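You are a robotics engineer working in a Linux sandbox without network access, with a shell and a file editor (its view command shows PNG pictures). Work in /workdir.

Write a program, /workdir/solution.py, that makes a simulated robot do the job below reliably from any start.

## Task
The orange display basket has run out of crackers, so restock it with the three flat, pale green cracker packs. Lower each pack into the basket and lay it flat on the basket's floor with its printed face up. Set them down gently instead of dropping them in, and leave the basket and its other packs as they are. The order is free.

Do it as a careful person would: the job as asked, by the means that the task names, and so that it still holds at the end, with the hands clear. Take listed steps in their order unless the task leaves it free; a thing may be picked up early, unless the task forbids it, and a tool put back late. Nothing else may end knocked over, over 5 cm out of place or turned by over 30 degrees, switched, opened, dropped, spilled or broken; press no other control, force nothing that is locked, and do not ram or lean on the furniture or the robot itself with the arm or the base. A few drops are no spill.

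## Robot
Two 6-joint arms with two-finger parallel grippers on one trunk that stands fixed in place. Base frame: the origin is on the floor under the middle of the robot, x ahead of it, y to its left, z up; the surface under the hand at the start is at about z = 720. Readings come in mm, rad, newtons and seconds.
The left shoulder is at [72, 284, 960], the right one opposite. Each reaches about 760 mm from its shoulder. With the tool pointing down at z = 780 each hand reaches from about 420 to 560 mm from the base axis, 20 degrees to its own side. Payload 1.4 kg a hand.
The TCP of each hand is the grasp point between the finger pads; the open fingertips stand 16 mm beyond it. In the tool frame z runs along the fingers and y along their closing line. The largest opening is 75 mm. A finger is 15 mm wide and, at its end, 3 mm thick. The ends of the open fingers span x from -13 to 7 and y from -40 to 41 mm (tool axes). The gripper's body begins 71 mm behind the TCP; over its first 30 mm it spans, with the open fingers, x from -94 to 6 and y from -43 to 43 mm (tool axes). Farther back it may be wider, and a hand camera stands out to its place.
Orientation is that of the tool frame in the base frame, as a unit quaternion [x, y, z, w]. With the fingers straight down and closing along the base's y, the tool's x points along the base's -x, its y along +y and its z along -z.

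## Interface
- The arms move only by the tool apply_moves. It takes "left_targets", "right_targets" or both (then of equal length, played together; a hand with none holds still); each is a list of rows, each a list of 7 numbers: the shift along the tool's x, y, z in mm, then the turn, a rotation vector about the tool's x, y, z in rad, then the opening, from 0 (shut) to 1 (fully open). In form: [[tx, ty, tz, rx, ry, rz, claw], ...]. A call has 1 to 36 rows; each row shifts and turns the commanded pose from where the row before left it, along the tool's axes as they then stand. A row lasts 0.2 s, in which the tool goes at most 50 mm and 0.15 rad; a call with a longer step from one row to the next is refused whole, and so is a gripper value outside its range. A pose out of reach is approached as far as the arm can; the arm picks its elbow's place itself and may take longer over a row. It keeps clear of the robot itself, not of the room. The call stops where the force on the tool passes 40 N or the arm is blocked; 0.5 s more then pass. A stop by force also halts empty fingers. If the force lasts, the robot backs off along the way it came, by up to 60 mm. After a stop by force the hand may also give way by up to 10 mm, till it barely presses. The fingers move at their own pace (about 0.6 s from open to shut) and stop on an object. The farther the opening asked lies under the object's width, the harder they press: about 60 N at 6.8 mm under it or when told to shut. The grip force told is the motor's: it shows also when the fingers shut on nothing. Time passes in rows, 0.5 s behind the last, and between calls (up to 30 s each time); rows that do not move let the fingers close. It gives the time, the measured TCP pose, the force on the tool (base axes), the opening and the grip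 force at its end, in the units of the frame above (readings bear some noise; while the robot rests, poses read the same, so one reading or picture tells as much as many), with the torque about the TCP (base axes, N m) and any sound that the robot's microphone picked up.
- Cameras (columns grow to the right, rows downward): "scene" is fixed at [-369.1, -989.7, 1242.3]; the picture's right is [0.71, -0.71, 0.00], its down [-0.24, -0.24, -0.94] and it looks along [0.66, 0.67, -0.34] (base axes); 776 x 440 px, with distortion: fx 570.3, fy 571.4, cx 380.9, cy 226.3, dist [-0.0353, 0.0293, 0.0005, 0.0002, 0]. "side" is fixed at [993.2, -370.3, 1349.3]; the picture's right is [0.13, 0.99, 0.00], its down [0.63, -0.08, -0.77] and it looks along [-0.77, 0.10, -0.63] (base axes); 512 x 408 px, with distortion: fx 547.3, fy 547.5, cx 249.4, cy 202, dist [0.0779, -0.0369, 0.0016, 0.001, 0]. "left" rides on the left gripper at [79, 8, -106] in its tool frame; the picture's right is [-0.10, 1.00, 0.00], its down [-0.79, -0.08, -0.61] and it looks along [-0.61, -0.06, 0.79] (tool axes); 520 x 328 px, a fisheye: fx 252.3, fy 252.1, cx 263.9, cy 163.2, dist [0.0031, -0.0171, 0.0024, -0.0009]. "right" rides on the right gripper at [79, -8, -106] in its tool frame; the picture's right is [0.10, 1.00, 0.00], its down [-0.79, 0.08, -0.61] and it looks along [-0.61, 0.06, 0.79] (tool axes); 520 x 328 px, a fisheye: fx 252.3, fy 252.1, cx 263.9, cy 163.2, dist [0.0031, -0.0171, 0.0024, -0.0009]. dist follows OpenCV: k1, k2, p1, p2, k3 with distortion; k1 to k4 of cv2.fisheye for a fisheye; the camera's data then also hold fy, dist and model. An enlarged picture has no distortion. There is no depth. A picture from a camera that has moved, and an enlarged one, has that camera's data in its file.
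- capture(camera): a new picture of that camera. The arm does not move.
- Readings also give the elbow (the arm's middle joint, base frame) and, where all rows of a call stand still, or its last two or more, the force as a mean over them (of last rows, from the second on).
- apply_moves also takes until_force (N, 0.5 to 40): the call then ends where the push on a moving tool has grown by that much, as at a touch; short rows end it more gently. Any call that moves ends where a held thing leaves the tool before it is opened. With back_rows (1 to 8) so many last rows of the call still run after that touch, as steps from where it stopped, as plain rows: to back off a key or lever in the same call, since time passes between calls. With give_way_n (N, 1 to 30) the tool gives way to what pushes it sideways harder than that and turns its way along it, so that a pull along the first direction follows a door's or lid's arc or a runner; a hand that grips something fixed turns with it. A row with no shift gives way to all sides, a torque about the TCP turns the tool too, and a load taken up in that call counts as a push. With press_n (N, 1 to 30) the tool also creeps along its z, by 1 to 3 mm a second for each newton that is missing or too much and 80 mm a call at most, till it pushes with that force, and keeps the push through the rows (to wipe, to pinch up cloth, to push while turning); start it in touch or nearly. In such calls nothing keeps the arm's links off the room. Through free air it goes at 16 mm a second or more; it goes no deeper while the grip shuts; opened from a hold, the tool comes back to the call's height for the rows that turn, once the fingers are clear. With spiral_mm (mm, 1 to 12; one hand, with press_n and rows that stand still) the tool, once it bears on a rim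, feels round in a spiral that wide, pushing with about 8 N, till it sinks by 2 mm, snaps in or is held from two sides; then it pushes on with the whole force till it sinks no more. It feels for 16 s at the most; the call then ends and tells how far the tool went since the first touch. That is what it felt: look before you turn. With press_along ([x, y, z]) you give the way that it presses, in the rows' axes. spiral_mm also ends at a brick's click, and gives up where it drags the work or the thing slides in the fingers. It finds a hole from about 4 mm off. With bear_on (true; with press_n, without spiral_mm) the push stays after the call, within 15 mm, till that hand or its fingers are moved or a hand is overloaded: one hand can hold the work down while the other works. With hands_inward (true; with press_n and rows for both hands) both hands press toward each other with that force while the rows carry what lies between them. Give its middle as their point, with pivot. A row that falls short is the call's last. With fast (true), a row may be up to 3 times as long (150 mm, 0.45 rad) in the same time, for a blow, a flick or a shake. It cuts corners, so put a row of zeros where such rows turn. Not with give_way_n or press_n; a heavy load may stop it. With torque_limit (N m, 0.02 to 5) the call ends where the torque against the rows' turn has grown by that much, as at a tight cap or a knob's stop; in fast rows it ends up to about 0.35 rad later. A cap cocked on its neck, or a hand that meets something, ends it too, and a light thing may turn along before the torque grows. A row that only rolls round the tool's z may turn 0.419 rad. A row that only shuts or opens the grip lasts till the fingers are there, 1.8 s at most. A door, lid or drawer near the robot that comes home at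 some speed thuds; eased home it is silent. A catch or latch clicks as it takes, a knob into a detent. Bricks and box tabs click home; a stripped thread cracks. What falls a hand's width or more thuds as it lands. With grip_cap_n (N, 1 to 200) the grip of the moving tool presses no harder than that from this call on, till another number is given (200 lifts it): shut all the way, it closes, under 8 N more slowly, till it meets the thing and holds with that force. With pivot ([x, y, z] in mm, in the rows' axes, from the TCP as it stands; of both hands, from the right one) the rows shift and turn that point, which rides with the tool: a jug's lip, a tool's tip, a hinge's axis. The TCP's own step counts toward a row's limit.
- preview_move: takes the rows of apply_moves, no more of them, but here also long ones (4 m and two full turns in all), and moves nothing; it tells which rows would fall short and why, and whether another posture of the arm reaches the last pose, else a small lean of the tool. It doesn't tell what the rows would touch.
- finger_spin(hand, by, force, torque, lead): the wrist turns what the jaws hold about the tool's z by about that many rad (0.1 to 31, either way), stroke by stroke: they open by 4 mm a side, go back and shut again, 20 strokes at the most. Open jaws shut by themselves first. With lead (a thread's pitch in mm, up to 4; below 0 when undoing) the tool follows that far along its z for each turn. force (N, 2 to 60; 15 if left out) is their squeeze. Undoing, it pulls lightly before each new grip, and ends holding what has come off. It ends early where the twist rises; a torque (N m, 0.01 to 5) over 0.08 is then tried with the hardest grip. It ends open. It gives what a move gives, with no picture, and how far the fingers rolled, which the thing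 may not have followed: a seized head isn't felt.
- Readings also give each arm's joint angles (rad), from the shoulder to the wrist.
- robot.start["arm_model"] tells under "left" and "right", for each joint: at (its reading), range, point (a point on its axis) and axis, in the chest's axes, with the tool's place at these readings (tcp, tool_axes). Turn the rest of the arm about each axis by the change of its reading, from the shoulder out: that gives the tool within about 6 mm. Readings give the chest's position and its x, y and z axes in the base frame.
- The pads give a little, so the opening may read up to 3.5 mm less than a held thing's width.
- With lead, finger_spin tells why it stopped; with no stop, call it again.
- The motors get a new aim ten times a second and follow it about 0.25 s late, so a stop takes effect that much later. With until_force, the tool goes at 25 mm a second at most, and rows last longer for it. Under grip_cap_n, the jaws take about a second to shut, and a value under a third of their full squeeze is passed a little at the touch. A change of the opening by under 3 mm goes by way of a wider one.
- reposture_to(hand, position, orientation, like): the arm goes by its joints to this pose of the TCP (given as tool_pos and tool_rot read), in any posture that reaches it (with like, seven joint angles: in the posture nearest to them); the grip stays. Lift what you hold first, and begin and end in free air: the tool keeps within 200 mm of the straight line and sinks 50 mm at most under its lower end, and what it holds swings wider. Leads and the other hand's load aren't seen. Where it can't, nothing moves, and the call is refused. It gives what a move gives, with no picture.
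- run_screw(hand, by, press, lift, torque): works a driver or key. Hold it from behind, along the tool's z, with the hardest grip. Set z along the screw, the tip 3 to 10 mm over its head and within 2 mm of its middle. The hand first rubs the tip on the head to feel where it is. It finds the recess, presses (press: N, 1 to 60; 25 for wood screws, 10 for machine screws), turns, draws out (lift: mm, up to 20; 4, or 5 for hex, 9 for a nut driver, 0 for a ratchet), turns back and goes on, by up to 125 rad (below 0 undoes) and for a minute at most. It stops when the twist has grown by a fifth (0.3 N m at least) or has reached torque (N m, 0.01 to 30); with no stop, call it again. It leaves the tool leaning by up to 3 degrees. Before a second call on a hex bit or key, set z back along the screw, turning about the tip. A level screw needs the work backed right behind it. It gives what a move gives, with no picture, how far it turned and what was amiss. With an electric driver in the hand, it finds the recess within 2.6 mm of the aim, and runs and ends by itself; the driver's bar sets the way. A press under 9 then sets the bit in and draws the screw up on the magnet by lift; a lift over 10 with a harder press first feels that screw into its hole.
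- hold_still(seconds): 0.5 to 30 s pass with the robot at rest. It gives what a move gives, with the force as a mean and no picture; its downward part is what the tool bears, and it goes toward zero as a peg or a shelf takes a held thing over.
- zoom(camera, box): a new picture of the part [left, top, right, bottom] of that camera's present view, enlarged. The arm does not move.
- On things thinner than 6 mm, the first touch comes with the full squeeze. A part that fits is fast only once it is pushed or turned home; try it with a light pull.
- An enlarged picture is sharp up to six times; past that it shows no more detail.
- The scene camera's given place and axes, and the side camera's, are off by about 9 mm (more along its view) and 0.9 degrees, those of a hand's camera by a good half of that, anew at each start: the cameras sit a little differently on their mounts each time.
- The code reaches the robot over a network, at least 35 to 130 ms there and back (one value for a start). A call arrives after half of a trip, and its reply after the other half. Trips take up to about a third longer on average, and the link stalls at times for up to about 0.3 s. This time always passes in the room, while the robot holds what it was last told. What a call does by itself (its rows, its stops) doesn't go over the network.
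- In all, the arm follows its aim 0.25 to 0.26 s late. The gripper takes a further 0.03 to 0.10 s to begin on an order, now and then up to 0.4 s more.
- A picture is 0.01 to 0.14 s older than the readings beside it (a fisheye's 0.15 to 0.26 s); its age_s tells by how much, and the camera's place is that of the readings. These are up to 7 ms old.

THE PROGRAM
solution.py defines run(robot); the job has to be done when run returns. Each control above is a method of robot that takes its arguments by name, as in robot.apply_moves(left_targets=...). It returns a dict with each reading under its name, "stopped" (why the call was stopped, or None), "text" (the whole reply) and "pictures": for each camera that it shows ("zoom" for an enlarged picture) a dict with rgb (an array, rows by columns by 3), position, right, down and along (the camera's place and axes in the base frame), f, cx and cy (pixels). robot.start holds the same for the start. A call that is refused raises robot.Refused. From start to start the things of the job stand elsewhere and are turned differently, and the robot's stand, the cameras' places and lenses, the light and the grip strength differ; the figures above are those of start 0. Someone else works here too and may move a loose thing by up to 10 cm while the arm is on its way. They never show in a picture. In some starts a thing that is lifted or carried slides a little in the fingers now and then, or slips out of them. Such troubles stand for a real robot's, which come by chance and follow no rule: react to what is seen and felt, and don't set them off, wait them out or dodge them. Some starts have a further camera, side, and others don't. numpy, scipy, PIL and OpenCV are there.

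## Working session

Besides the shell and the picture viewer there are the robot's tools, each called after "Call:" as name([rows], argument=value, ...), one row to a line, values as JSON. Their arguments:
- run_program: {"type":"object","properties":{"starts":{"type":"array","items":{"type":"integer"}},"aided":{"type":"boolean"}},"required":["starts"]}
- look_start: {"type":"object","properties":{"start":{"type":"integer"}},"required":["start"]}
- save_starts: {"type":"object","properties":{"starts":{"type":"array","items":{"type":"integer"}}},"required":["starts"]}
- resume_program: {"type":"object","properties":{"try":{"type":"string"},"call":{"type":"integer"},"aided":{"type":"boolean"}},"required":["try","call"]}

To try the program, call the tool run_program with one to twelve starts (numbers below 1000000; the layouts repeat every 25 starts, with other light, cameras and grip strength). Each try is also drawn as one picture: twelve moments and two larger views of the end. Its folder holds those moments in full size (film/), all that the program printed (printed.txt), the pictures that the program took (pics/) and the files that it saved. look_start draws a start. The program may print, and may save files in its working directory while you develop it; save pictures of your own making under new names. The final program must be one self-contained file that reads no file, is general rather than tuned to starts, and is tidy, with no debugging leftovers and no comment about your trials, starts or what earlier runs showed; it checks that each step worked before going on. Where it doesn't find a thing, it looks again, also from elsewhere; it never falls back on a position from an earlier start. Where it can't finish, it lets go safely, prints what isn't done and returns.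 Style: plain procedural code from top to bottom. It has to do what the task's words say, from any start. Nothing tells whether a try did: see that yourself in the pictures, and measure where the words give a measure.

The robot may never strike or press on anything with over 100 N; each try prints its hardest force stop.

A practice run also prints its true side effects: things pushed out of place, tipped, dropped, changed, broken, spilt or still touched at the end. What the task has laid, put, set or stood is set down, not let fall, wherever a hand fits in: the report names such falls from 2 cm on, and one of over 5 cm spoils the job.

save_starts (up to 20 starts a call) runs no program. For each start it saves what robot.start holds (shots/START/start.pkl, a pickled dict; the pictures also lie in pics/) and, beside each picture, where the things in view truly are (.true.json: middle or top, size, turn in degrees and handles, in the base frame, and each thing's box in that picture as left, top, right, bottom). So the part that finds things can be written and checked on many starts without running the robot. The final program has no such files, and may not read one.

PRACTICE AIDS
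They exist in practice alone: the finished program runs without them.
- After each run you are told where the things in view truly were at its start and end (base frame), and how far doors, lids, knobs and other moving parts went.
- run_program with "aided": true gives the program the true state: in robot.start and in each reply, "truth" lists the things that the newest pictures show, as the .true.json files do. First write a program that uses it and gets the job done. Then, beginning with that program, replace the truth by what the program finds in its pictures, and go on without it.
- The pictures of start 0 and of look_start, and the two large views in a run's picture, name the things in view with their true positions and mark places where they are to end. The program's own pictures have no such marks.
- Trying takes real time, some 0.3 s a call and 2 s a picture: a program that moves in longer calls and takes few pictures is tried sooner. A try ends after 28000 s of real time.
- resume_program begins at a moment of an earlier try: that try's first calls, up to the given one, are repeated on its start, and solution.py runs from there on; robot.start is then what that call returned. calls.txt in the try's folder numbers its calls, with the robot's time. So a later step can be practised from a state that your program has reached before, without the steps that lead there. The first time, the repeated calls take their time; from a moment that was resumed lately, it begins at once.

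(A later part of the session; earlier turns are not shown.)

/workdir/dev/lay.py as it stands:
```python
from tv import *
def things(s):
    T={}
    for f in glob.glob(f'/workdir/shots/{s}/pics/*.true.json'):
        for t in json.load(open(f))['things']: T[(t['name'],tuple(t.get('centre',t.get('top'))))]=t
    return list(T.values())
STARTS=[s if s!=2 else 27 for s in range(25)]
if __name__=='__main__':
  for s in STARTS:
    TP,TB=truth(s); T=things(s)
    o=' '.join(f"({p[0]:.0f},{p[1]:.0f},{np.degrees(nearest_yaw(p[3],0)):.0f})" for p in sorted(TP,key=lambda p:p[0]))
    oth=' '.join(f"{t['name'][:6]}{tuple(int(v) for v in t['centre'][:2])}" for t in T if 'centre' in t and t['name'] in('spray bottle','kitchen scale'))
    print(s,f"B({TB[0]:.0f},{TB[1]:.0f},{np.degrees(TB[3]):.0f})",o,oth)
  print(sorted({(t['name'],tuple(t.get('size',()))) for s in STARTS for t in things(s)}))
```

```bash
cd /workdir && cat src/p3_planning.py src/p4_motion.py
```

```text
# ---------------------------------------------------------------- planning

def arm_sizes(start, side):
    """Link lengths and joint zeros of an arm, whose second to fourth joints bend in one plane.

    The poses that it has set out for are listed under "tried", so that none is planned more than twice.
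    """
    model = start["arm_model"][side]
    points, axes, angles = np.array(model["point"]), np.array(model["axis"]), model["at"]
    tool = np.array(model["tool_axes"])
    out = np.cross(axes[1], UP)
    wrist = points[5] + axes[5] * ((points[6] - points[5]) @ axes[5])
    links = np.array([points[3] - points[1], points[4] - points[3], wrist - points[4]])
    slopes = [np.arctan2(link[2], link @ out) for link in (links[0], links[1], tool[2])]
    ranges = np.array(model["range"])[[0, 1, 3, 4, 5, 6]]
    ranges[3, 1] = min(ranges[3, 1], WRIST_PITCH)
    return {"base": np.array([*points[0][:2], points[1][2]]) + start["chest position"],
            "offset": (points[1] - points[0]) @ out, "lengths": np.linalg.norm(links, axis=1),
            "wrist": tool @ (wrist - model["tcp"]), "range": ranges, "tried": [],
            "zeros": np.array([angles[1], angles[3], angles[4]]) + np.diff([0, *slopes])}


def arm_plane(sizes, tcps, axes):
    """For each TCP: the arm's outward direction, the last link's slope and normal, and the span of the two long links."""
    wrists = tcps + axes @ sizes["wrist"] - sizes["base"]
    out = unit(wrists * [1, 1, 0])
    slope = np.arctan2(axes[2, 2], out @ axes[:, 2])[..., None]
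    span = wrists - sizes["lengths"][2] * (np.cos(slope) * out + np.sin(slope) * UP) - sizes["offset"] * out
    return out, slope, np.cos(slope) * UP - np.sin(slope) * out, span


def within_reach(sizes, tcps, axes, spare=0.1):
    """Which of the TCPs the arm reaches with these tool axes, with some travel to spare in every joint."""
    upper, fore, _ = sizes["lengths"]
    out, slope, normal, span = arm_plane(sizes, tcps, axes)
    length = np.linalg.norm(span, axis=1)
    bend = np.arccos(np.clip((length ** 2 - upper ** 2 - fore ** 2) / (2 * upper * fore), -1, 1))
    lift = np.arcsin(span[:, 2] / length) + np.arctan2(fore * np.sin(bend), upper + fore * np.cos(bend))
    bends = sizes["zeros"] + np.column_stack([-lift, bend, lift - bend - slope[:, 0]])
    angles = np.column_stack([np.arctan2(out[:, 1], out[:, 0]), bends, np.arccos(np.cross(UP, out) @ axes[:, 2]),
                              np.arctan2(normal @ axes[:, 1], -normal @ axes[:, 0])])
    travel = np.minimum(angles - sizes["range"][:, 0], sizes["range"][:, 1] - angles).min(axis=1)
    return (travel > spare) & (bend > 0.2 + 2 * spare)


def pulled_in(sizes, tcps, axes):
    """The TCPs, each lowered if it is high and drawn toward the shoulder, as far as that brings it within reach."""
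    drawn = np.array(tcps, float, ndmin=2)
    inward = -arm_plane(sizes, drawn, axes)[0]
    beyond = np.ones(len(drawn), bool)
    for _ in range(120):
        beyond[beyond] = ~within_reach(sizes, drawn[beyond], axes, spare=0.03)
        if not beyond.any():
            break
        drawn[beyond] += 2 * np.where(drawn[:, 2:] > CARRY_Z + 22, -UP, inward)[beyond]
    return np.where(beyond[:, None], tcps, drawn).reshape(np.shape(tcps))


def room_around(basket, stock_tops):
    """A grid of distances to the basket's walls, its lip and its stock, all taken to reach down to the table."""
    foot, outward, heights = basket_foot(3)
    rim = foot + heights * (UP + BASKET_FLARE * outward)
    shares = np.linspace(0, 1, 9)[:, None, None]
    tops = np.vstack([*(foot + shares * (rim - foot)), *(rim + shares * BASKET_LIP * outward), stock_tops])
    cells = np.clip(np.int32(np.round((to_base(basket, tops) - ROOM_CORNER) / ROOM_CELL)), 0, ROOM_CELLS - 1)
    highest = np.full(ROOM_CELLS[:2], -1.0)
    np.maximum.at(highest, (cells[:, 0], cells[:, 1]), cells[:, 2])
    return distance_transform_edt(np.arange(ROOM_CELLS[2]) > highest[..., None]) * ROOM_CELL


def room_at(room, points):
    return map_coordinates(room, np.moveaxis((points - ROOM_CORNER) / ROOM_CELL, -1, 0), order=1, mode="nearest")


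def hand_clearance(sizes, room, tcps, axes, slant=UP):
    """The least gap to the obstacles while the hand comes down that slant to each TCP; negative where it can't."""
    balls = hand_balls()
    tries = sum(np.linalg.norm(tcps - tcp, axis=1) < 25 for tcp, other in sizes["tried"]
                if np.linalg.norm(turn_vector(other.T @ axes)) < 0.15)
    gaps = np.where(within_reach(sizes, tcps, axes) & (tries < 2), 99.0, -99.0)
    for height in (0, 50, 100, 150, 200):
        clear = gaps > 0
        way = pulled_in(sizes, tcps[clear] + slant * height, axes)
        motors = way + axes @ sizes["wrist"] + WRIST_MOTOR[0] * arm_plane(sizes, way, axes)[2]
        centres = np.concatenate([way[:, None] + balls[:, :3] @ axes.T, motors[:, None]], axis=1)
        least = np.min(room_at(room, centres) - [*balls[:, 3], WRIST_MOTOR[1]], axis=1)
        gaps[clear] = np.where(within_reach(sizes, way, axes, spare=0.03), np.minimum(gaps[clear], least), -99)
    return gaps


def grip_point(places, axes):
    """The TCP at which the fingertips stand beside a pack's middle, level with its underside."""
    lowest = (TIP_OUTLINE @ axes[2]).min()
    return places[..., :3] - axes @ TIP_OUTLINE.mean(axis=0) * [1, 1, 0] - UP * lowest


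def pack_gaps(places, others):
    """The gap between each of the first packs and each of the others."""
    def one_way(a, b):
        shift, yaw = b[None, :, :2] - a[:, None, :2], a[:, None, 3]
        along = np.abs(shift[..., 0] * np.cos(yaw) + shift[..., 1] * np.sin(yaw))
        across = np.abs(shift[..., 1] * np.cos(yaw) - shift[..., 0] * np.sin(yaw))
        cos, sin = np.abs(np.cos(b[:, 3] - yaw)), np.abs(np.sin(b[:, 3] - yaw))
        return np.maximum(along - PACK_HALF[0] * (1 + cos) - PACK_HALF[1] * sin,
                          across - PACK_HALF[1] * (1 + cos) - PACK_HALF[0] * sin)

    return np.maximum(one_way(places, others), one_way(others, places).T)


def free_slots(sizes, room, basket):
    """Ways to lay a pack on the basket's floor: rows of its place, the hand's lean and the least gap."""
    found = []
    for quarter in range(4):
        half = FLOOR_HALF - PACK_HALF[::(-1) ** quarter] - 6
        local = grid(np.linspace(-half[0], half[0], 45), np.linspace(-half[1], half[1], 25), [FLOOR_Z - TABLE_Z])
        heading = basket[3] + quarter * np.pi / 2
        places = np.column_stack([to_base(basket, local), np.full(len(local), heading)])
        outline = along_loop(PACK_HULL[[0, 1, 3, 2]], 16)[0] @ yawed(heading).T
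        pack_gap = room_at(room, places[:, None, :3] + outline).min(axis=1)
        places, pack_gap = places[pack_gap > 0], pack_gap[pack_gap > 0]
        for lean in LEANS:
            axes = hand_axes(heading, lean)
            gap = np.minimum(pack_gap, hand_clearance(sizes, room, grip_point(places, axes), axes))
            found.append(np.column_stack([places, np.full(len(places), lean), gap])[gap > 0])
    return np.vstack(found)


def best_slots(slots, laid, count):
    """Slots that leave about the most room for count more packs in all: one for each lean, the best first."""
    worth = slots[:, 5] - 8 * np.abs(slots[:, 4] - 0.15)
    beside = pack_gaps(slots, laid).min(axis=1, initial=99)
    found, least = {}, 2
    for margin in range(30, 0, -1):
        if margin < least:
            break
        spacing = 7 + 0.65 * margin
        fit = slots[(worth > margin) & (beside > spacing)]
        _, first, which = np.unique(np.round(fit[:, :2]) @ [1, 1j], return_index=True, return_inverse=True)
        apart = np.float32(pack_gaps(fit[first], fit[first]) > spacing)
        ways = [np.eye(len(first)), apart, apart @ apart * apart][count - 1].sum(axis=1)[which]
        for slot in fit[np.argsort(-ways * fit[:, 5])][:np.count_nonzero(ways)]:
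            found.setdefault(slot[4], slot)
            least = max(least, 0.8 * margin)
    return list(found.values())


def outside_packs(points, packs):
    """How far each point lies outside the nearest of the packs, seen from above."""
    gaps = [np.max(np.abs(to_local(pack, points)[..., :2]) - PACK_HALF, axis=-1) for pack in packs]
    return np.min([np.full(np.shape(points)[:-1], 99.0), *gaps], axis=0)


def can_grip(sizes, room, places, others, lean, margin):
    """Whether there is room to grip a pack at each of the places, whose yaw is the hand's heading."""
    axes = hand_axes(places[0, 3], lean)
    fingers = places[:, None, :3] + grid([-12, 0, 14], [-42, 42], [0]) @ yawed(places[0, 3]).T
    return ((hand_clearance(sizes, room, grip_point(places, axes), axes) > margin)
            & (outside_packs(fingers, others).min(axis=1) > 5))


def both_ways(place):
    """A pack's place with either end taken as its front."""
    return [np.array([*place[:3], nearest_yaw(place[3], like)]) for like in (-np.pi / 2, np.pi / 2)]


def plan_grip(sizes, room, pack, others, lean, margin):
    """The pack's place, with the yaw at which the hand can grip it; None if there is none."""
    ways = [way for way in both_ways(pack) if can_grip(sizes, room, way[None], others, lean, margin)[0]]
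    return min(ways, key=lambda way: abs(way[3]), default=None)


def useful_shifts(sizes, room, pack, others, lean, margin):
    """Straight, unhindered shifts after which a pack can be gripped, the shortest first."""
    shifts = grid(np.arange(-300, 101, 15), np.arange(-180, 121, 15), [0], [0])
    shifts = shifts[np.argsort(np.linalg.norm(shifts, axis=1))][1:]
    shifts = shifts[np.all((pack + shifts)[:, :2] >= np.minimum(pack[:2], SAFE_CORNER), axis=1)]
    least_gaps = np.minimum(pack_gaps(pack[None], others) - 2, 6)
    for share in np.linspace(0, 1, 9):
        shifts = shifts[np.all(pack_gaps(pack + share * shifts, others) >= least_gaps, axis=1)]
    if not len(shifts):
        return shifts[:, :3]
    errors = np.array([[0, 0, 0, 0], [30, 0, 0, 0], [0, 15, 0, 0], [-10, -10, 0, 0]])
    good = [[can_grip(sizes, room, way + shifts + error, others, lean, margin) for error in errors]
            for way in both_ways(pack)]
    return shifts[np.all(good, axis=1).any(axis=0), :3]


def plan_slide(sizes, room, pack, others, lean, margin):
    """How to slide a pack to where it can be gripped: the hand's axes, offset and opening, and the shift; or None."""
    shifts = useful_shifts(sizes, room, pack, others, lean, margin)
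    bearing = np.arctan2(*(pack[:2] - sizes["base"][:2])[::-1])
    holds = itertools.product((15, 8), SLIDE_SIDES, SLIDE_LEANS, SLIDE_SWINGS)
    for inset, (opening, aside), (tip_lean, ahead), swing in holds:
        axes = hand_axes(bearing + swing, tip_lean)
        offset = yawed(bearing + swing) @ [ahead, aside, PACK_THICK]
        press = grip_point(pack[None], axes) + offset
        tips = pack[:3] + offset + np.outer([-1, 1], axes[:, 1]) * opening / 2
        if (outside_packs(tips, [pack]).min() < -inset and outside_packs(tips, others).min() > 8
                and hand_clearance(sizes, room, press, axes, along_fingers(axes))[0] > margin):
            free = shifts
            for share in (0.3, 0.6, 1):
                free = free[hand_clearance(sizes, room, press + share * free, axes) > margin]
            if len(free):
                return axes, offset, opening, free[0]
    return None


def plan_step(sizes, room, slots, packs):
    """The next thing to do: a grip with the slot that it suits, else a slide; None if there is neither."""
    choices = [(pack, np.delete(packs, i, axis=0)) for i, pack in enumerate(packs)]
    for margin in (32, 24, 16, 9, 3):
        for slot, (pack, others) in itertools.product(slots, choices):
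            grip = plan_grip(sizes, room, pack, others, slot[4], margin)
            if grip is not None:
                return {"pack": grip, "slot": slot}
        for (pack, others), slot in itertools.product(choices, sorted(slots, key=lambda slot: -slot[4])[:3]):
            slide = plan_slide(sizes, room, pack, others, slot[4], margin)
            if slide:
                return {"pack": pack, "slide": slide}
    return None


# ---------------------------------------------------------------- moving and looking

def take_hand(robot, side):
    """The state of one hand: where it is (tcp, axes), where it is told to be (aim, aim_axes) and its grip."""
    hand = {"robot": robot, "side": side, "sizes": arm_sizes(robot.start, side), "aim_known": True,
            "claw": 1.0, "held": [], "sighted": [], "gains": np.ones(3), "mount_shift": np.zeros(3)}
    read(hand, robot.start)
    hand["aim"], hand["aim_axes"] = hand["tcp"], hand["axes"]
    hand["lens"] = view_in_frame(dict(robot.start["pictures"][side], tcp=hand["tcp"]), hand["tcp"], hand["axes"])
    return hand


def read(hand, reply):
    hand["tcp"] = np.array(reply[hand["side"] + "_tool_pos"], float)
    hand["axes"] = Rotation.from_quat(reply[hand["side"] + "_tool_rot"]).as_matrix()
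    hand["width"] = reply[hand["side"] + "_width"]
    hand["joints"] = reply[hand["side"] + "_joint angles"]


def follow(hand, poses, step=35.0, rest=1, **options):
    """Lead the aim through poses, pairs of TCP and axes. Tells whether the arm went without being stopped."""
    rows = []
    for wanted, axes in poses:
        tcp = pulled_in(hand["sizes"], wanted, axes)
        shift, spin = tcp - hand["aim"], turn_vector(hand["aim_axes"].T @ axes)
        count = int(max(np.linalg.norm(shift) / step, np.linalg.norm(spin) / 0.14)) + 1
        for row in range(count):
            now = hand["aim_axes"] @ turn(spin * row / count)
            rows.append(np.concatenate([shift @ now / count, spin / count, [hand["claw"]]]).tolist())
        hand["aim"], hand["aim_axes"] = tcp, axes
    rows += [[0.0] * 6 + [hand["claw"]]] * rest
    for first in range(0, len(rows), 36):
        reply = hand["robot"].apply_moves(**{hand["side"] + "_targets": rows[first:first + 36]}, **options)
        read(hand, reply)
        if reply["stopped"] or "out of reach" in reply["text"]:
            print("The arm didn't get to its aim:", reply["stopped"] or "it is out of reach")
            if reply["stopped"] or np.linalg.norm(hand["aim"] - hand["tcp"]) > 25:
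                hand["aim"], hand["aim_axes"] = hand["tcp"], hand["axes"]
            hand["aim_known"] = False
            return False
    return True


def renew_aim(hand):
    """A move that was cut short leaves the aim unsure: in free air, set it to the measured pose."""
    tcp, axes = pulled_in(hand["sizes"], hand["tcp"], hand["axes"]), hand["axes"]
    try:
        read(hand, hand["robot"].reposture_to(hand=hand["side"], position=tcp.tolist(), like=list(hand["joints"]),
                                              orientation=Rotation.from_matrix(axes).as_quat().tolist()))
        hand.update(aim=tcp, aim_axes=axes, aim_known=True)
    except hand["robot"].Refused as refusal:
        print("The aim can't be set anew here:", refusal)


def set_claw(hand, opening):
    hand["claw"] = opening / OPENING
    follow(hand, [], rest=2, grip_cap_n=GRIP_FORCE)


def rise(hand, height):
    """Go up to that height, as straight as the arm's reach allows."""
    lifts = np.linspace(0, max(height - hand["aim"][2], 0), 5)[1:]
    return follow(hand, [(hand["aim"] + UP * lift, hand["aim_axes"]) for lift in lifts], step=25)


def travel(hand, tcp, axes):
    """Go to a pose above the basket's rim, turning the hand by way of straight ahead."""
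    if hand["aim"][2] < CARRY_Z - 1 and not rise(hand, CARRY_Z):
        return False
    if not hand["aim_known"]:
        renew_aim(hand)
    swing = heading_of(axes) - heading_of(hand["aim_axes"])
    bow = turn_vector((yawed(swing) @ hand["aim_axes"]).T @ axes)
    count = int(max(np.linalg.norm(tcp - hand["aim"]) / 30, (abs(swing) + np.linalg.norm(bow)) / 0.13)) + 1
    poses = []
    for share in np.linspace(0, 1, count + 1)[1:]:
        between = yawed(swing * share) @ hand["aim_axes"] @ turn(bow * share)
        poses.append((hand["aim"] + (tcp - hand["aim"]) * share, between))
    return follow(hand, poses, rest=2)


def sink(hand, tcp, axes, slant=UP):
    """Come down that slant to a pose, in stages. Tells whether nothing was in the way.

    The aim moves by as much as the measured TCP is off, which makes up for the joints' sag and friction.
    """
    drop = hand["tcp"][2] - tcp[2]
    for height in np.linspace(drop, 0, int(abs(drop) / 35) + 2)[1:]:
        shift = np.minimum(pulled_in(hand["sizes"], tcp + slant * height, axes) - hand["tcp"], [np.inf, np.inf, 0])
        went = follow(hand, [(hand["aim"] + shift, axes)], step=20)
        lag = hand["tcp"] - hand["aim"]
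        if not went or lag[2] > 26 or np.linalg.norm(lag) > 50:
            dbg('    BLOCKED', hand['tcp'], hand['tcp'] - hand['aim'])
            return False
        dbg('    sink', hand['tcp'] - tcp, hand['tcp'] - hand['aim'])
    return True


def touch_down(hand, ground, axes):
    """Lower the TCP in small steps toward ground until the hand bears lightly on something near that height."""
    heights = [hand["tcp"][2] - ground[2]]
    while len(heights) < 25 and heights[-1] > -20:
        sinking = len(heights) == 1 or heights[-2] - heights[-1] > 1.5
        drift = (ground - hand["tcp"]) * [0.7, 0.7, 0] * sinking
        went = follow(hand, [(hand["aim"] + drift - 3.5 * UP, axes)], rest=0)
        heights.append(hand["tcp"][2] - ground[2])
        dbg('    td', (hand["tcp"] - ground) @ yawed(heading_of(axes)), hand["tcp"] - hand["aim"])
        bearing = hand["tcp"][2] - hand["aim"][2] > (12.5 if heights[-1] < 8 else 16)
        if not went or (bearing and len(heights) > 3 and np.ptp(heights[-4:]) < 2.6):
            return abs(heights[-1]) < 20
    return False


def lift_off(hand):
    """Draw the fingertips straight up, against the sideways jump of the joints as they reverse."""
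    start, axes = hand["tcp"], hand["aim_axes"]
    outward = arm_plane(hand["sizes"], start, axes)[0]
    unloaded = np.array([*hand["aim"][:2], start[2] - 3])
    follow(hand, [(unloaded, axes), (unloaded + 6 * outward + 10 * UP, axes)], step=6, rest=0)
    dbg('    up', (hand["tcp"] - start) @ yawed(heading_of(hand['axes'])))
    for _ in range(6):
        follow(hand, [(hand["aim"] + (start - hand["tcp"]) * [0.7, 0.7, 0] + 7 * UP, axes)], rest=0)
        dbg('    up', (hand["tcp"] - start) @ yawed(heading_of(hand['axes'])))
        if hand["tcp"][2] > start[2] + PACK_THICK:
            break


def enlarged(hand, middle, size):
    """An enlarged picture of a square part of the hand camera's view."""
    room = np.array(hand["lens"]["rgb"].shape[1::-1])
    size = int(min(size, *room))
    left, top = np.int32(np.clip(np.subtract(middle, size / 2), 0, room - size)).tolist()
    return hand["robot"].zoom(camera=hand["side"], box=[left, top, left + size, top + size])["pictures"]["zoom"]


def look(hand):
    return make_view(hand["robot"].capture(camera=hand["side"])["pictures"][hand["side"]], hand)


def look_closely(hand, place, half):
    """A view of just the rectangle round a place, which is sharper and better exposed than the whole."""
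    corners = to_base(place, grid([-half[0], half[0]], [-half[1], half[1]], [0]))
    pixels = project(hand["lens"], (corners - hand["tcp"]) @ hand["axes"] - hand["mount_shift"])
    pixels = np.clip(pixels, 0, hand["lens"]["rgb"].shape[1::-1])
    picture = enlarged(hand, (pixels.min(axis=0) + pixels.max(axis=0)) / 2, max(np.ptp(pixels, axis=0).max(), 80))
    halved = {key: picture[key] / 2 - shift for key, shift in [("f", 0), ("cx", 0.25), ("cy", 0.25)]}
    halved["rgb"] = cv2.resize(picture["rgb"], None, fx=0.5, fy=0.5, interpolation=cv2.INTER_AREA)
    return make_view(dict(picture, **halved), hand)
```

```bash
cd /workdir && cat src/p5_job.py; cat dev/rl.py; cat dev/mk.sh
```

```text
# ---------------------------------------------------------------- surveying

def look_from(hand, x, y, z, heading, lean):
    travel(hand, np.array([x, y, z], float), hand_axes(heading, lean))
    return look(hand)


def calibrate(hand):
    """Learn the camera's colour cast from the table, and how it sits on the hand from the fingertips."""
    pictures = []
    for pose in TABLE_VIEWS:
        look_from(hand, *pose)
        pictures.append(enlarged(hand, (hand["lens"]["cx"], 0), 0.84 * hand["lens"]["f"]))
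        shift = mount_shift_from(pictures, hand["tcp"], hand["axes"])
        if len(pictures) > 1 and shift is not None:
            hand["gains"], hand["mount_shift"] = np.median([table_gains(each["rgb"]) for each in pictures], axis=0), shift
            keep('cal', (hand['gains'], shift)); dbg('cal', np.ravel([table_gains(each["rgb"]) for each in pictures]) * 100, shift)
            return True
    return False


def view_basket(hand, basket, heading):
    """Look down into the basket from one side. Gives the view and the basket's fit, if it is there."""
    x, y, _ = basket[:3] + yawed(heading) @ [-90, 0, 0]
    view = look_from(hand, x, y, CARRY_Z + 20, heading, 0.0)
    return view, fit_basket(view, basket)


def in_basket_frame(view, fit):
    tilt = turn(fit["tilt"])
    return view_in_frame(view, view["tcp"] + tilt @ (fit["place"][:3] - view["tcp"]), tilt @ yawed(fit["place"][3]))


def survey_basket(hand):
    """The basket's place, and views and cracker packs in its frame; None if it isn't to be seen."""
    for pose in BASKET_VIEWS:
        first = find_basket(look_from(hand, *pose))
        places, views, packs = [], [], []
        for heading in (1.3, 0.0, -1.0) if first else ():
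            view, fit = view_basket(hand, first["place"], heading)
            dbg('  sight', fit and (fit['place'][:3], np.degrees(fit['place'][3:]), np.degrees(fit['tilt'][:2]), np.array([fit['seen'], fit['matched'], fit['overlap']]) * 100))
            if fit:
                places.append([*fit["place"][:2], TABLE_Z, fit["place"][3]])
                views.append(in_basket_frame(view, fit))
                floor = with_bleached_packs(in_basket_frame(look_closely(hand, fit["place"], BASKET_HALF + 25), fit))
                keep('floorview', floor)
                packs += find_packs(floor, -BASKET_HALF, BASKET_HALF, FLOOR_Z - TABLE_Z, height_doubt=4, tilt_doubt=0.01)
        if len(views) > 1:
            dbg('  inside', [(p['place'][:3], round(p['place'][3], 2), round(p['matched'], 2), round(float(p['pale']), 2)) for p in packs])
            keep('views', views)
            return np.mean(places, axis=0), views, mean_places(packs)
    return None


def sort_out(inside, set_places):
    """Part the packs in the basket into those that lie as they were set down and those that don't.

    A pack that was set down and shows neither there nor elsewhere in the basket is taken to be hidden by glare.
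    """
    laid, strays = [], list(inside)
    for place in set_places:
        strays.sort(key=lambda pack: distance(pack, place))
        if strays and distance(strays[0], place) < 35:
            if np.all(pack_gaps(strays[0][None], np.reshape(laid, (-1, 4))) > -10):
                laid.append(strays.pop(0))
    unseen = [place for place in set_places if all(distance(place, pack) >= 35 for pack in inside)]
    return laid + unseen[len(strays):], strays


def survey_table(hand, basket, wanted):
    """Places of the packs outside the basket, nearest first. Looks from elsewhere while some are missing."""
    packs = []
    for pose in TABLE_VIEWS:
        views = [look_from(hand, *pose), look_closely(hand, np.array([pose[0] + 120, pose[1], TABLE_Z, 0]), (200, 150))]
        for rough in distinct([fit for view in views for fit in find_packs(view, (150, -800), (820, 300), TABLE_Z)]):
            sight_line = to_local(basket, np.linspace(rough["place"][:3], views[0]["position"], 20)[:8])
            if np.all(np.any(np.abs(sight_line[:, :2]) > BASKET_HALF, axis=1)):
                fit = find_pack_near(hand, rough["place"])
                dbg('  table', rough['place'][:3], round(rough['matched'], 2), fit and (fit['place'][:3], np.degrees(fit['tilt'][:2]), round(fit['matched'], 2), round(float(fit['pale']), 2)))
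                packs = distinct(packs + [fit] * bool(fit))
        if sum(fit["matched"] > 0.65 for fit in packs) >= wanted:
            break
    keep('table', packs)
    places = [truer_place(hand, fit["place"]) for fit in packs]
    hand["sighted"] = []
    return np.reshape(sorted([*place[:2], TABLE_Z, place[3]] for place in places), (-1, 4))


def truer_place(hand, place):
    """A place seen from afar is off by the hand's unknown slant: give it as seen from close by."""
    for sighting in hand["sighted"]:
        if distance(sighting, place) < 60:
            return sighting
    lean = np.interp(place[0], [400, 700], [0.1, 0.45])
    travel(hand, np.array([place[0] - 300 * lean, place[1] - 20, CARRY_Z]), hand_axes(0, lean))
    fit = find_pack_near(hand, place, 55)
    dbg('  truer', place[:3], fit and (fit['place'][:3], round(float(fit['matched']), 2)))
    return fit["place"] if fit and fit["matched"] > 0.8 else place


def find_pack_near(hand, place, reach=40):
    """The fit of the pack that lies within reach of a place, from a close look; or None."""
    fits = find_packs(look_closely(hand, place, PACK_HALF + reach - 5), place - 80 - reach, place + 80 + reach, place[2])
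    for fit in fits:
        if distance(fit["place"], place) < reach:
            fit["place"][3] = nearest_yaw(fit["place"][3], place[3])
            return fit
    return None


def find_slots(sizes, basket, views, laid, count):
    """The room round the basket's parts and its stock, and the best slots for the next pack, if there are any."""
    for packs, glare_reach in [(count, 80), (count, 0), (1, 0)]:
        room = room_around(basket, find_stock(views, glare_reach))
        slots = best_slots(free_slots(sizes, room, basket), places_in_base(basket, laid), packs)
        keep('stock', find_stock(views, glare_reach))
        if slots and (slots[0][5] > 8 or not glare_reach):
            break
    return room, slots


# ---------------------------------------------------------------- handling packs

def home_in(hand, place, pose_for, heights, slant=UP):
    """Come down over a pack, finding it anew at each height. Gives its last fit, or None if it isn't as planned."""
    fit = {"place": place, "tilt": np.zeros(3)}
    tcp, axes = pose_for(fit)
    hand["sizes"]["tried"].append((tcp, axes))
    if not travel(hand, tcp + slant * (CARRY_Z - tcp[2]), axes):
        return None
    for height in heights:
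        came = sink(hand, tcp + slant * height, axes, slant)
        fit = find_pack_near(hand, fit["place"])
        dbg('  home', height, fit and (fit['place'][:3], np.degrees(fit['place'][3:]), np.degrees(fit['tilt'][:2]), round(float(fit['matched']), 2), (pose_for(fit)[0] - hand['tcp']) @ yawed(heading_of(axes))))
        if not (came and fit and distance(fit["place"], place) < 25 and abs(fit["place"][3] - place[3]) < 0.3):
            hand["sighted"] = [fit["place"]] if fit and fit["matched"] > 0.8 else []
            return None
        tcp, axes = pose_for(fit)
    return fit


def slide(hand, place, level_axes, offset, opening, shift):
    """Set the fingertips on a pack and draw it over the table."""
    def pose_for(fit):
        return grip_point(fit["place"], level_axes) + offset, turn(fit["tilt"]) @ level_axes

    fit = home_in(hand, place, pose_for, (100, 48, 20), along_fingers(level_axes))
    if fit:
        tcp, axes = pose_for(fit)
        set_claw(hand, opening)
        if touch_down(hand, tcp, axes):
            follow(hand, [(hand["aim"] + shift + 8 * unit(shift), axes)], step=12)
            dbg('    slide', hand['tcp'] - tcp, hand['tcp'] - hand['aim'])
        lift_off(hand)
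        set_claw(hand, OPENING)


def holding(hand):
    return hand["claw"] == 0 and abs(hand["width"] - 2 * PACK_HALF[1] + 1.5) < 4.5


def pick(hand, place, lean):
    """Grip a pack across its middle and raise it a little. Gives the hand's pose at the grip, or None."""
    def pose_for(fit):
        axes = hand_axes(fit["place"][3], lean)
        return grip_point(fit["place"], axes), turn(fit["tilt"]) @ axes

    fit = home_in(hand, place, pose_for, np.geomspace(np.interp(lean, [0.3, 0.5], [110, 75]), 29, 3))
    if not fit:
        return None
    tcp, axes = pose_for(fit)
    down = touch_down(hand, tcp, axes)
    fit = fit_pack(look_closely(hand, fit["place"], PACK_HALF + 20), fit["place"], share=0.3)
    dbg('  down', down, fit and ((pose_for(fit)[0] - hand["tcp"]) @ yawed(heading_of(axes)), np.degrees(turn_vector(hand['axes'].T @ pose_for(fit)[1]))))
    if down and fit and np.all(np.abs((pose_for(fit)[0] - hand["tcp"]) @ yawed(heading_of(axes))) < [7, 5, 7]):
        set_claw(hand, 0)
        dbg('  grip', hand['width'])
        if not holding(hand):
            set_claw(hand, OPENING)
    tcp = hand["tcp"]
    lift_off(hand)
    return (tcp, axes) if holding(hand) else None


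def hold_is_true(hand, lean):
    """Whether the pack is still in the fingers, and sits there as it was gripped."""
    if not holding(hand):
        return False
    offset = grip_point(np.zeros(3), hand_axes(0, lean))
    level = hand["axes"] @ hand_axes(0, lean).T
    middle = hand["tcp"] - level @ offset
    hand["held"] = []
    view = look_closely(hand, np.array([*middle, heading_of(hand["axes"])]), PACK_HALF + 20)
    fit = fit_pack(view_in_frame(view, middle, level), np.zeros(4), share=0.3, tilt_doubt=0.15)
    dbg('  hold', hand['width'], fit and (fit['place'][:3], np.degrees(fit['place'][3:]), np.degrees(fit['tilt'][:2]), round(float(fit['matched']), 2)))
    hand["held"] = [(PACK_HULL * 1.1 - offset) @ hand_axes(0, lean)]
    return bool(fit) and np.all(np.abs(fit["place"]) < [12, 5, 7, 0.15]) and np.linalg.norm(fit["tilt"]) < 0.25


def let_go(hand):
    set_claw(hand, OPENING)
    hand["held"] = []


def set_down(hand, tcp, axes, at_any_touch=False):
    """Lower the held pack until it bears on the ground under that pose, then let go. Tells whether it did."""
    if hand["tcp"][2] > tcp[2] + 35 and not sink(hand, tcp + UP * 25, axes) and not at_any_touch:
        return False
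    down = (touch_down(hand, tcp, axes) or at_any_touch) and holding(hand)
    dbg('  floor', down, hand['tcp'] - tcp)
    if down:
        follow(hand, [(hand["aim"] + 4 * UP, axes)], rest=0)
        let_go(hand)
    lift_off(hand)
    return down


def basket_has_stayed(hand, basket):
    """Check the basket's place from where the hand is, and in doubt from over its middle."""
    def agrees(fit):
        dbg('  basket', fit and ((fit['place'] - basket)[:3], np.degrees((fit['place'] - basket)[3:]), np.degrees(fit['tilt'][:2]), np.array([fit['seen'], fit['matched'], fit['overlap']]) * 100))
        keep('laybasket', fit)
        return bool(fit) and distance(fit["place"], basket) < 18 and abs(fit["place"][3] - basket[3]) < 0.1

    return agrees(fit_basket(look(hand), basket)) or agrees(view_basket(hand, basket, 0.0)[1])


def lay(hand, source, basket, slot):
    """Lay the held pack in a slot on the basket's floor; in trouble, put it back. Tells whether it was laid."""
    lean = slot[4]
    axes = hand_axes(slot[3], lean)
    tcp = grip_point(slot, axes)
    above = np.array([*tcp[:2], CARRY_Z])
    hand["sizes"]["tried"].append((tcp, axes))
    if (rise(hand, CARRY_Z) and hold_is_true(hand, lean)
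            and travel(hand, above, axes) and basket_has_stayed(hand, basket)
            and travel(hand, above, axes) and hold_is_true(hand, lean) and set_down(hand, tcp, axes)):
        keep('laid', (basket, slot))
        return True
    if holding(hand):
        print("The pack can't be laid as planned, so it goes back to where it was.")
        if distance(hand["tcp"], source[0]) > 30:
            travel(hand, np.array([*source[0][:2], CARRY_Z]), source[1])
        set_down(hand, *source, at_any_touch=True)
    let_go(hand)
    return False


# ---------------------------------------------------------------- the job

def fill_basket(hand, laid, leave_strays):
    """Lay packs in the basket one by one, keeping their places there in laid. Gives what isn't done, or None.

    A pack that lies astray in the basket, as after a slip, is laid anew first, unless it is to be left.
    """
    survey = None
    for _ in range(14):
        if not survey:
            survey = survey_basket(hand)
            if not survey:
                return "the basket isn't to be seen"
            basket, views, inside = survey
            laid[:], strays = sort_out(inside, laid)
            left, strays = (strays, []) if leave_strays else ([], strays)
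            missing = PACK_COUNT - len(laid + left)
            dbg('basket', basket, 'laid', np.ravel(laid), 'strays', np.ravel(strays), 'unseen', len(laid) + len(strays) - len(inside))
            keep('survey', (basket, list(laid)))
            if missing <= 0:
                return f"{len(left)} of the packs in the basket couldn't be laid anew" if len(laid) < PACK_COUNT else None
            room, slots = find_slots(hand["sizes"], basket, views, laid + left, missing)
            if not slots:
                return f"the basket's floor has no room within reach for {missing} more"
        packs = places_in_base(basket, strays) if strays else survey_table(hand, basket, missing)
        if not len(packs):
            return f"{missing} of the packs can't be found"
        step = plan_step(hand["sizes"], room, slots, packs)
        dbg('step', step if not step or 'slot' in step else {'pack': step['pack'], 'slide': (round(float(heading_of(step['slide'][0])), 2), round(float(np.arccos(-step['slide'][0][2, 2])), 2), step['slide'][1] @ yawed(heading_of(step['slide'][0])), step['slide'][3])}, step and 'slot' in step and to_local(basket, step['slot'][:3]))
        if not step:
            return f"{len(packs)} of the packs can't be reached"
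        source = None
        if "slide" in step:
            slide(hand, step["pack"], *step["slide"])
        else:
            slot = step["slot"]
            source = pick(hand, step["pack"], slot[4])
            if source and lay(hand, source, basket, slot):
                laid.append(np.array([*to_local(basket, slot[:3]), slot[3] - basket[3]]))
        if source or strays:
            survey = None
    return "not all packs could be laid in the basket"


def restock(hand):
    """Do the job, beginning anew with a fresh look where it gets stuck. Gives what isn't done, or None."""
    laid = []
    for leave_strays in (False, False, True):
        hand["sizes"]["tried"].clear()
        undone = fill_basket(hand, laid, leave_strays) if calibrate(hand) else "the camera doesn't show the fingertips"
        if not undone:
            break
        dbg('STUCK', undone)
    return undone


def run(robot):
    left = take_hand(robot, "left")
    rise(left, LEFT_REST[2])
    travel(left, LEFT_REST, hand_axes(0))
    hand = take_hand(robot, "right")
    undone = restock(hand)
    look_from(hand, *TABLE_VIEWS[0])
    print(f"Not done: {undone}." if undone else "All three cracker packs lie on the basket's floor.")
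from lay import *
def load(run):
    log,kept=pickle.load(open(f'../runs/{run}/log.pkl','rb')); return log,kept
def view_at(log,kept,i,held=()):
    gains,shift=[x for k,_,x in kept if k=='cal'][0]
    j=i
    while 'right_tool_pos' not in log[j][2]: j-=1
    r=log[j][2]; hand=dict(tcp=np.array(r['right_tool_pos']),axes=Rotation.from_quat(r['right_tool_rot']).as_matrix(),width=r['right_width'],gains=gains,mount_shift=shift,held=held)
    P=log[i][2]['pictures']
    if 'zoom' in P:
        picture=P['zoom']
        halved = {key: picture[key] / 2 - s for key, s in [("f", 0), ("cx", 0.25), ("cy", 0.25)]}
        halved["rgb"] = cv2.resize(picture["rgb"], None, fx=0.5, fy=0.5, interpolation=cv2.INTER_AREA)
        return make_view(dict(picture, **halved), hand)
    return make_view(P['right'],hand)
def desc(f): return f and f"{f['place'][:3]} {np.degrees(f['place'][3]):.0f} {np.degrees(f['tilt'][:2])} s{f['seen']:.2f} m{f['matched']:.2f}"
cd /workdir; cat src/p[1-5]*.py dev/logwrap.py > solution.py; python3 -m py_compile solution.py; rm -rf __pycache__
```

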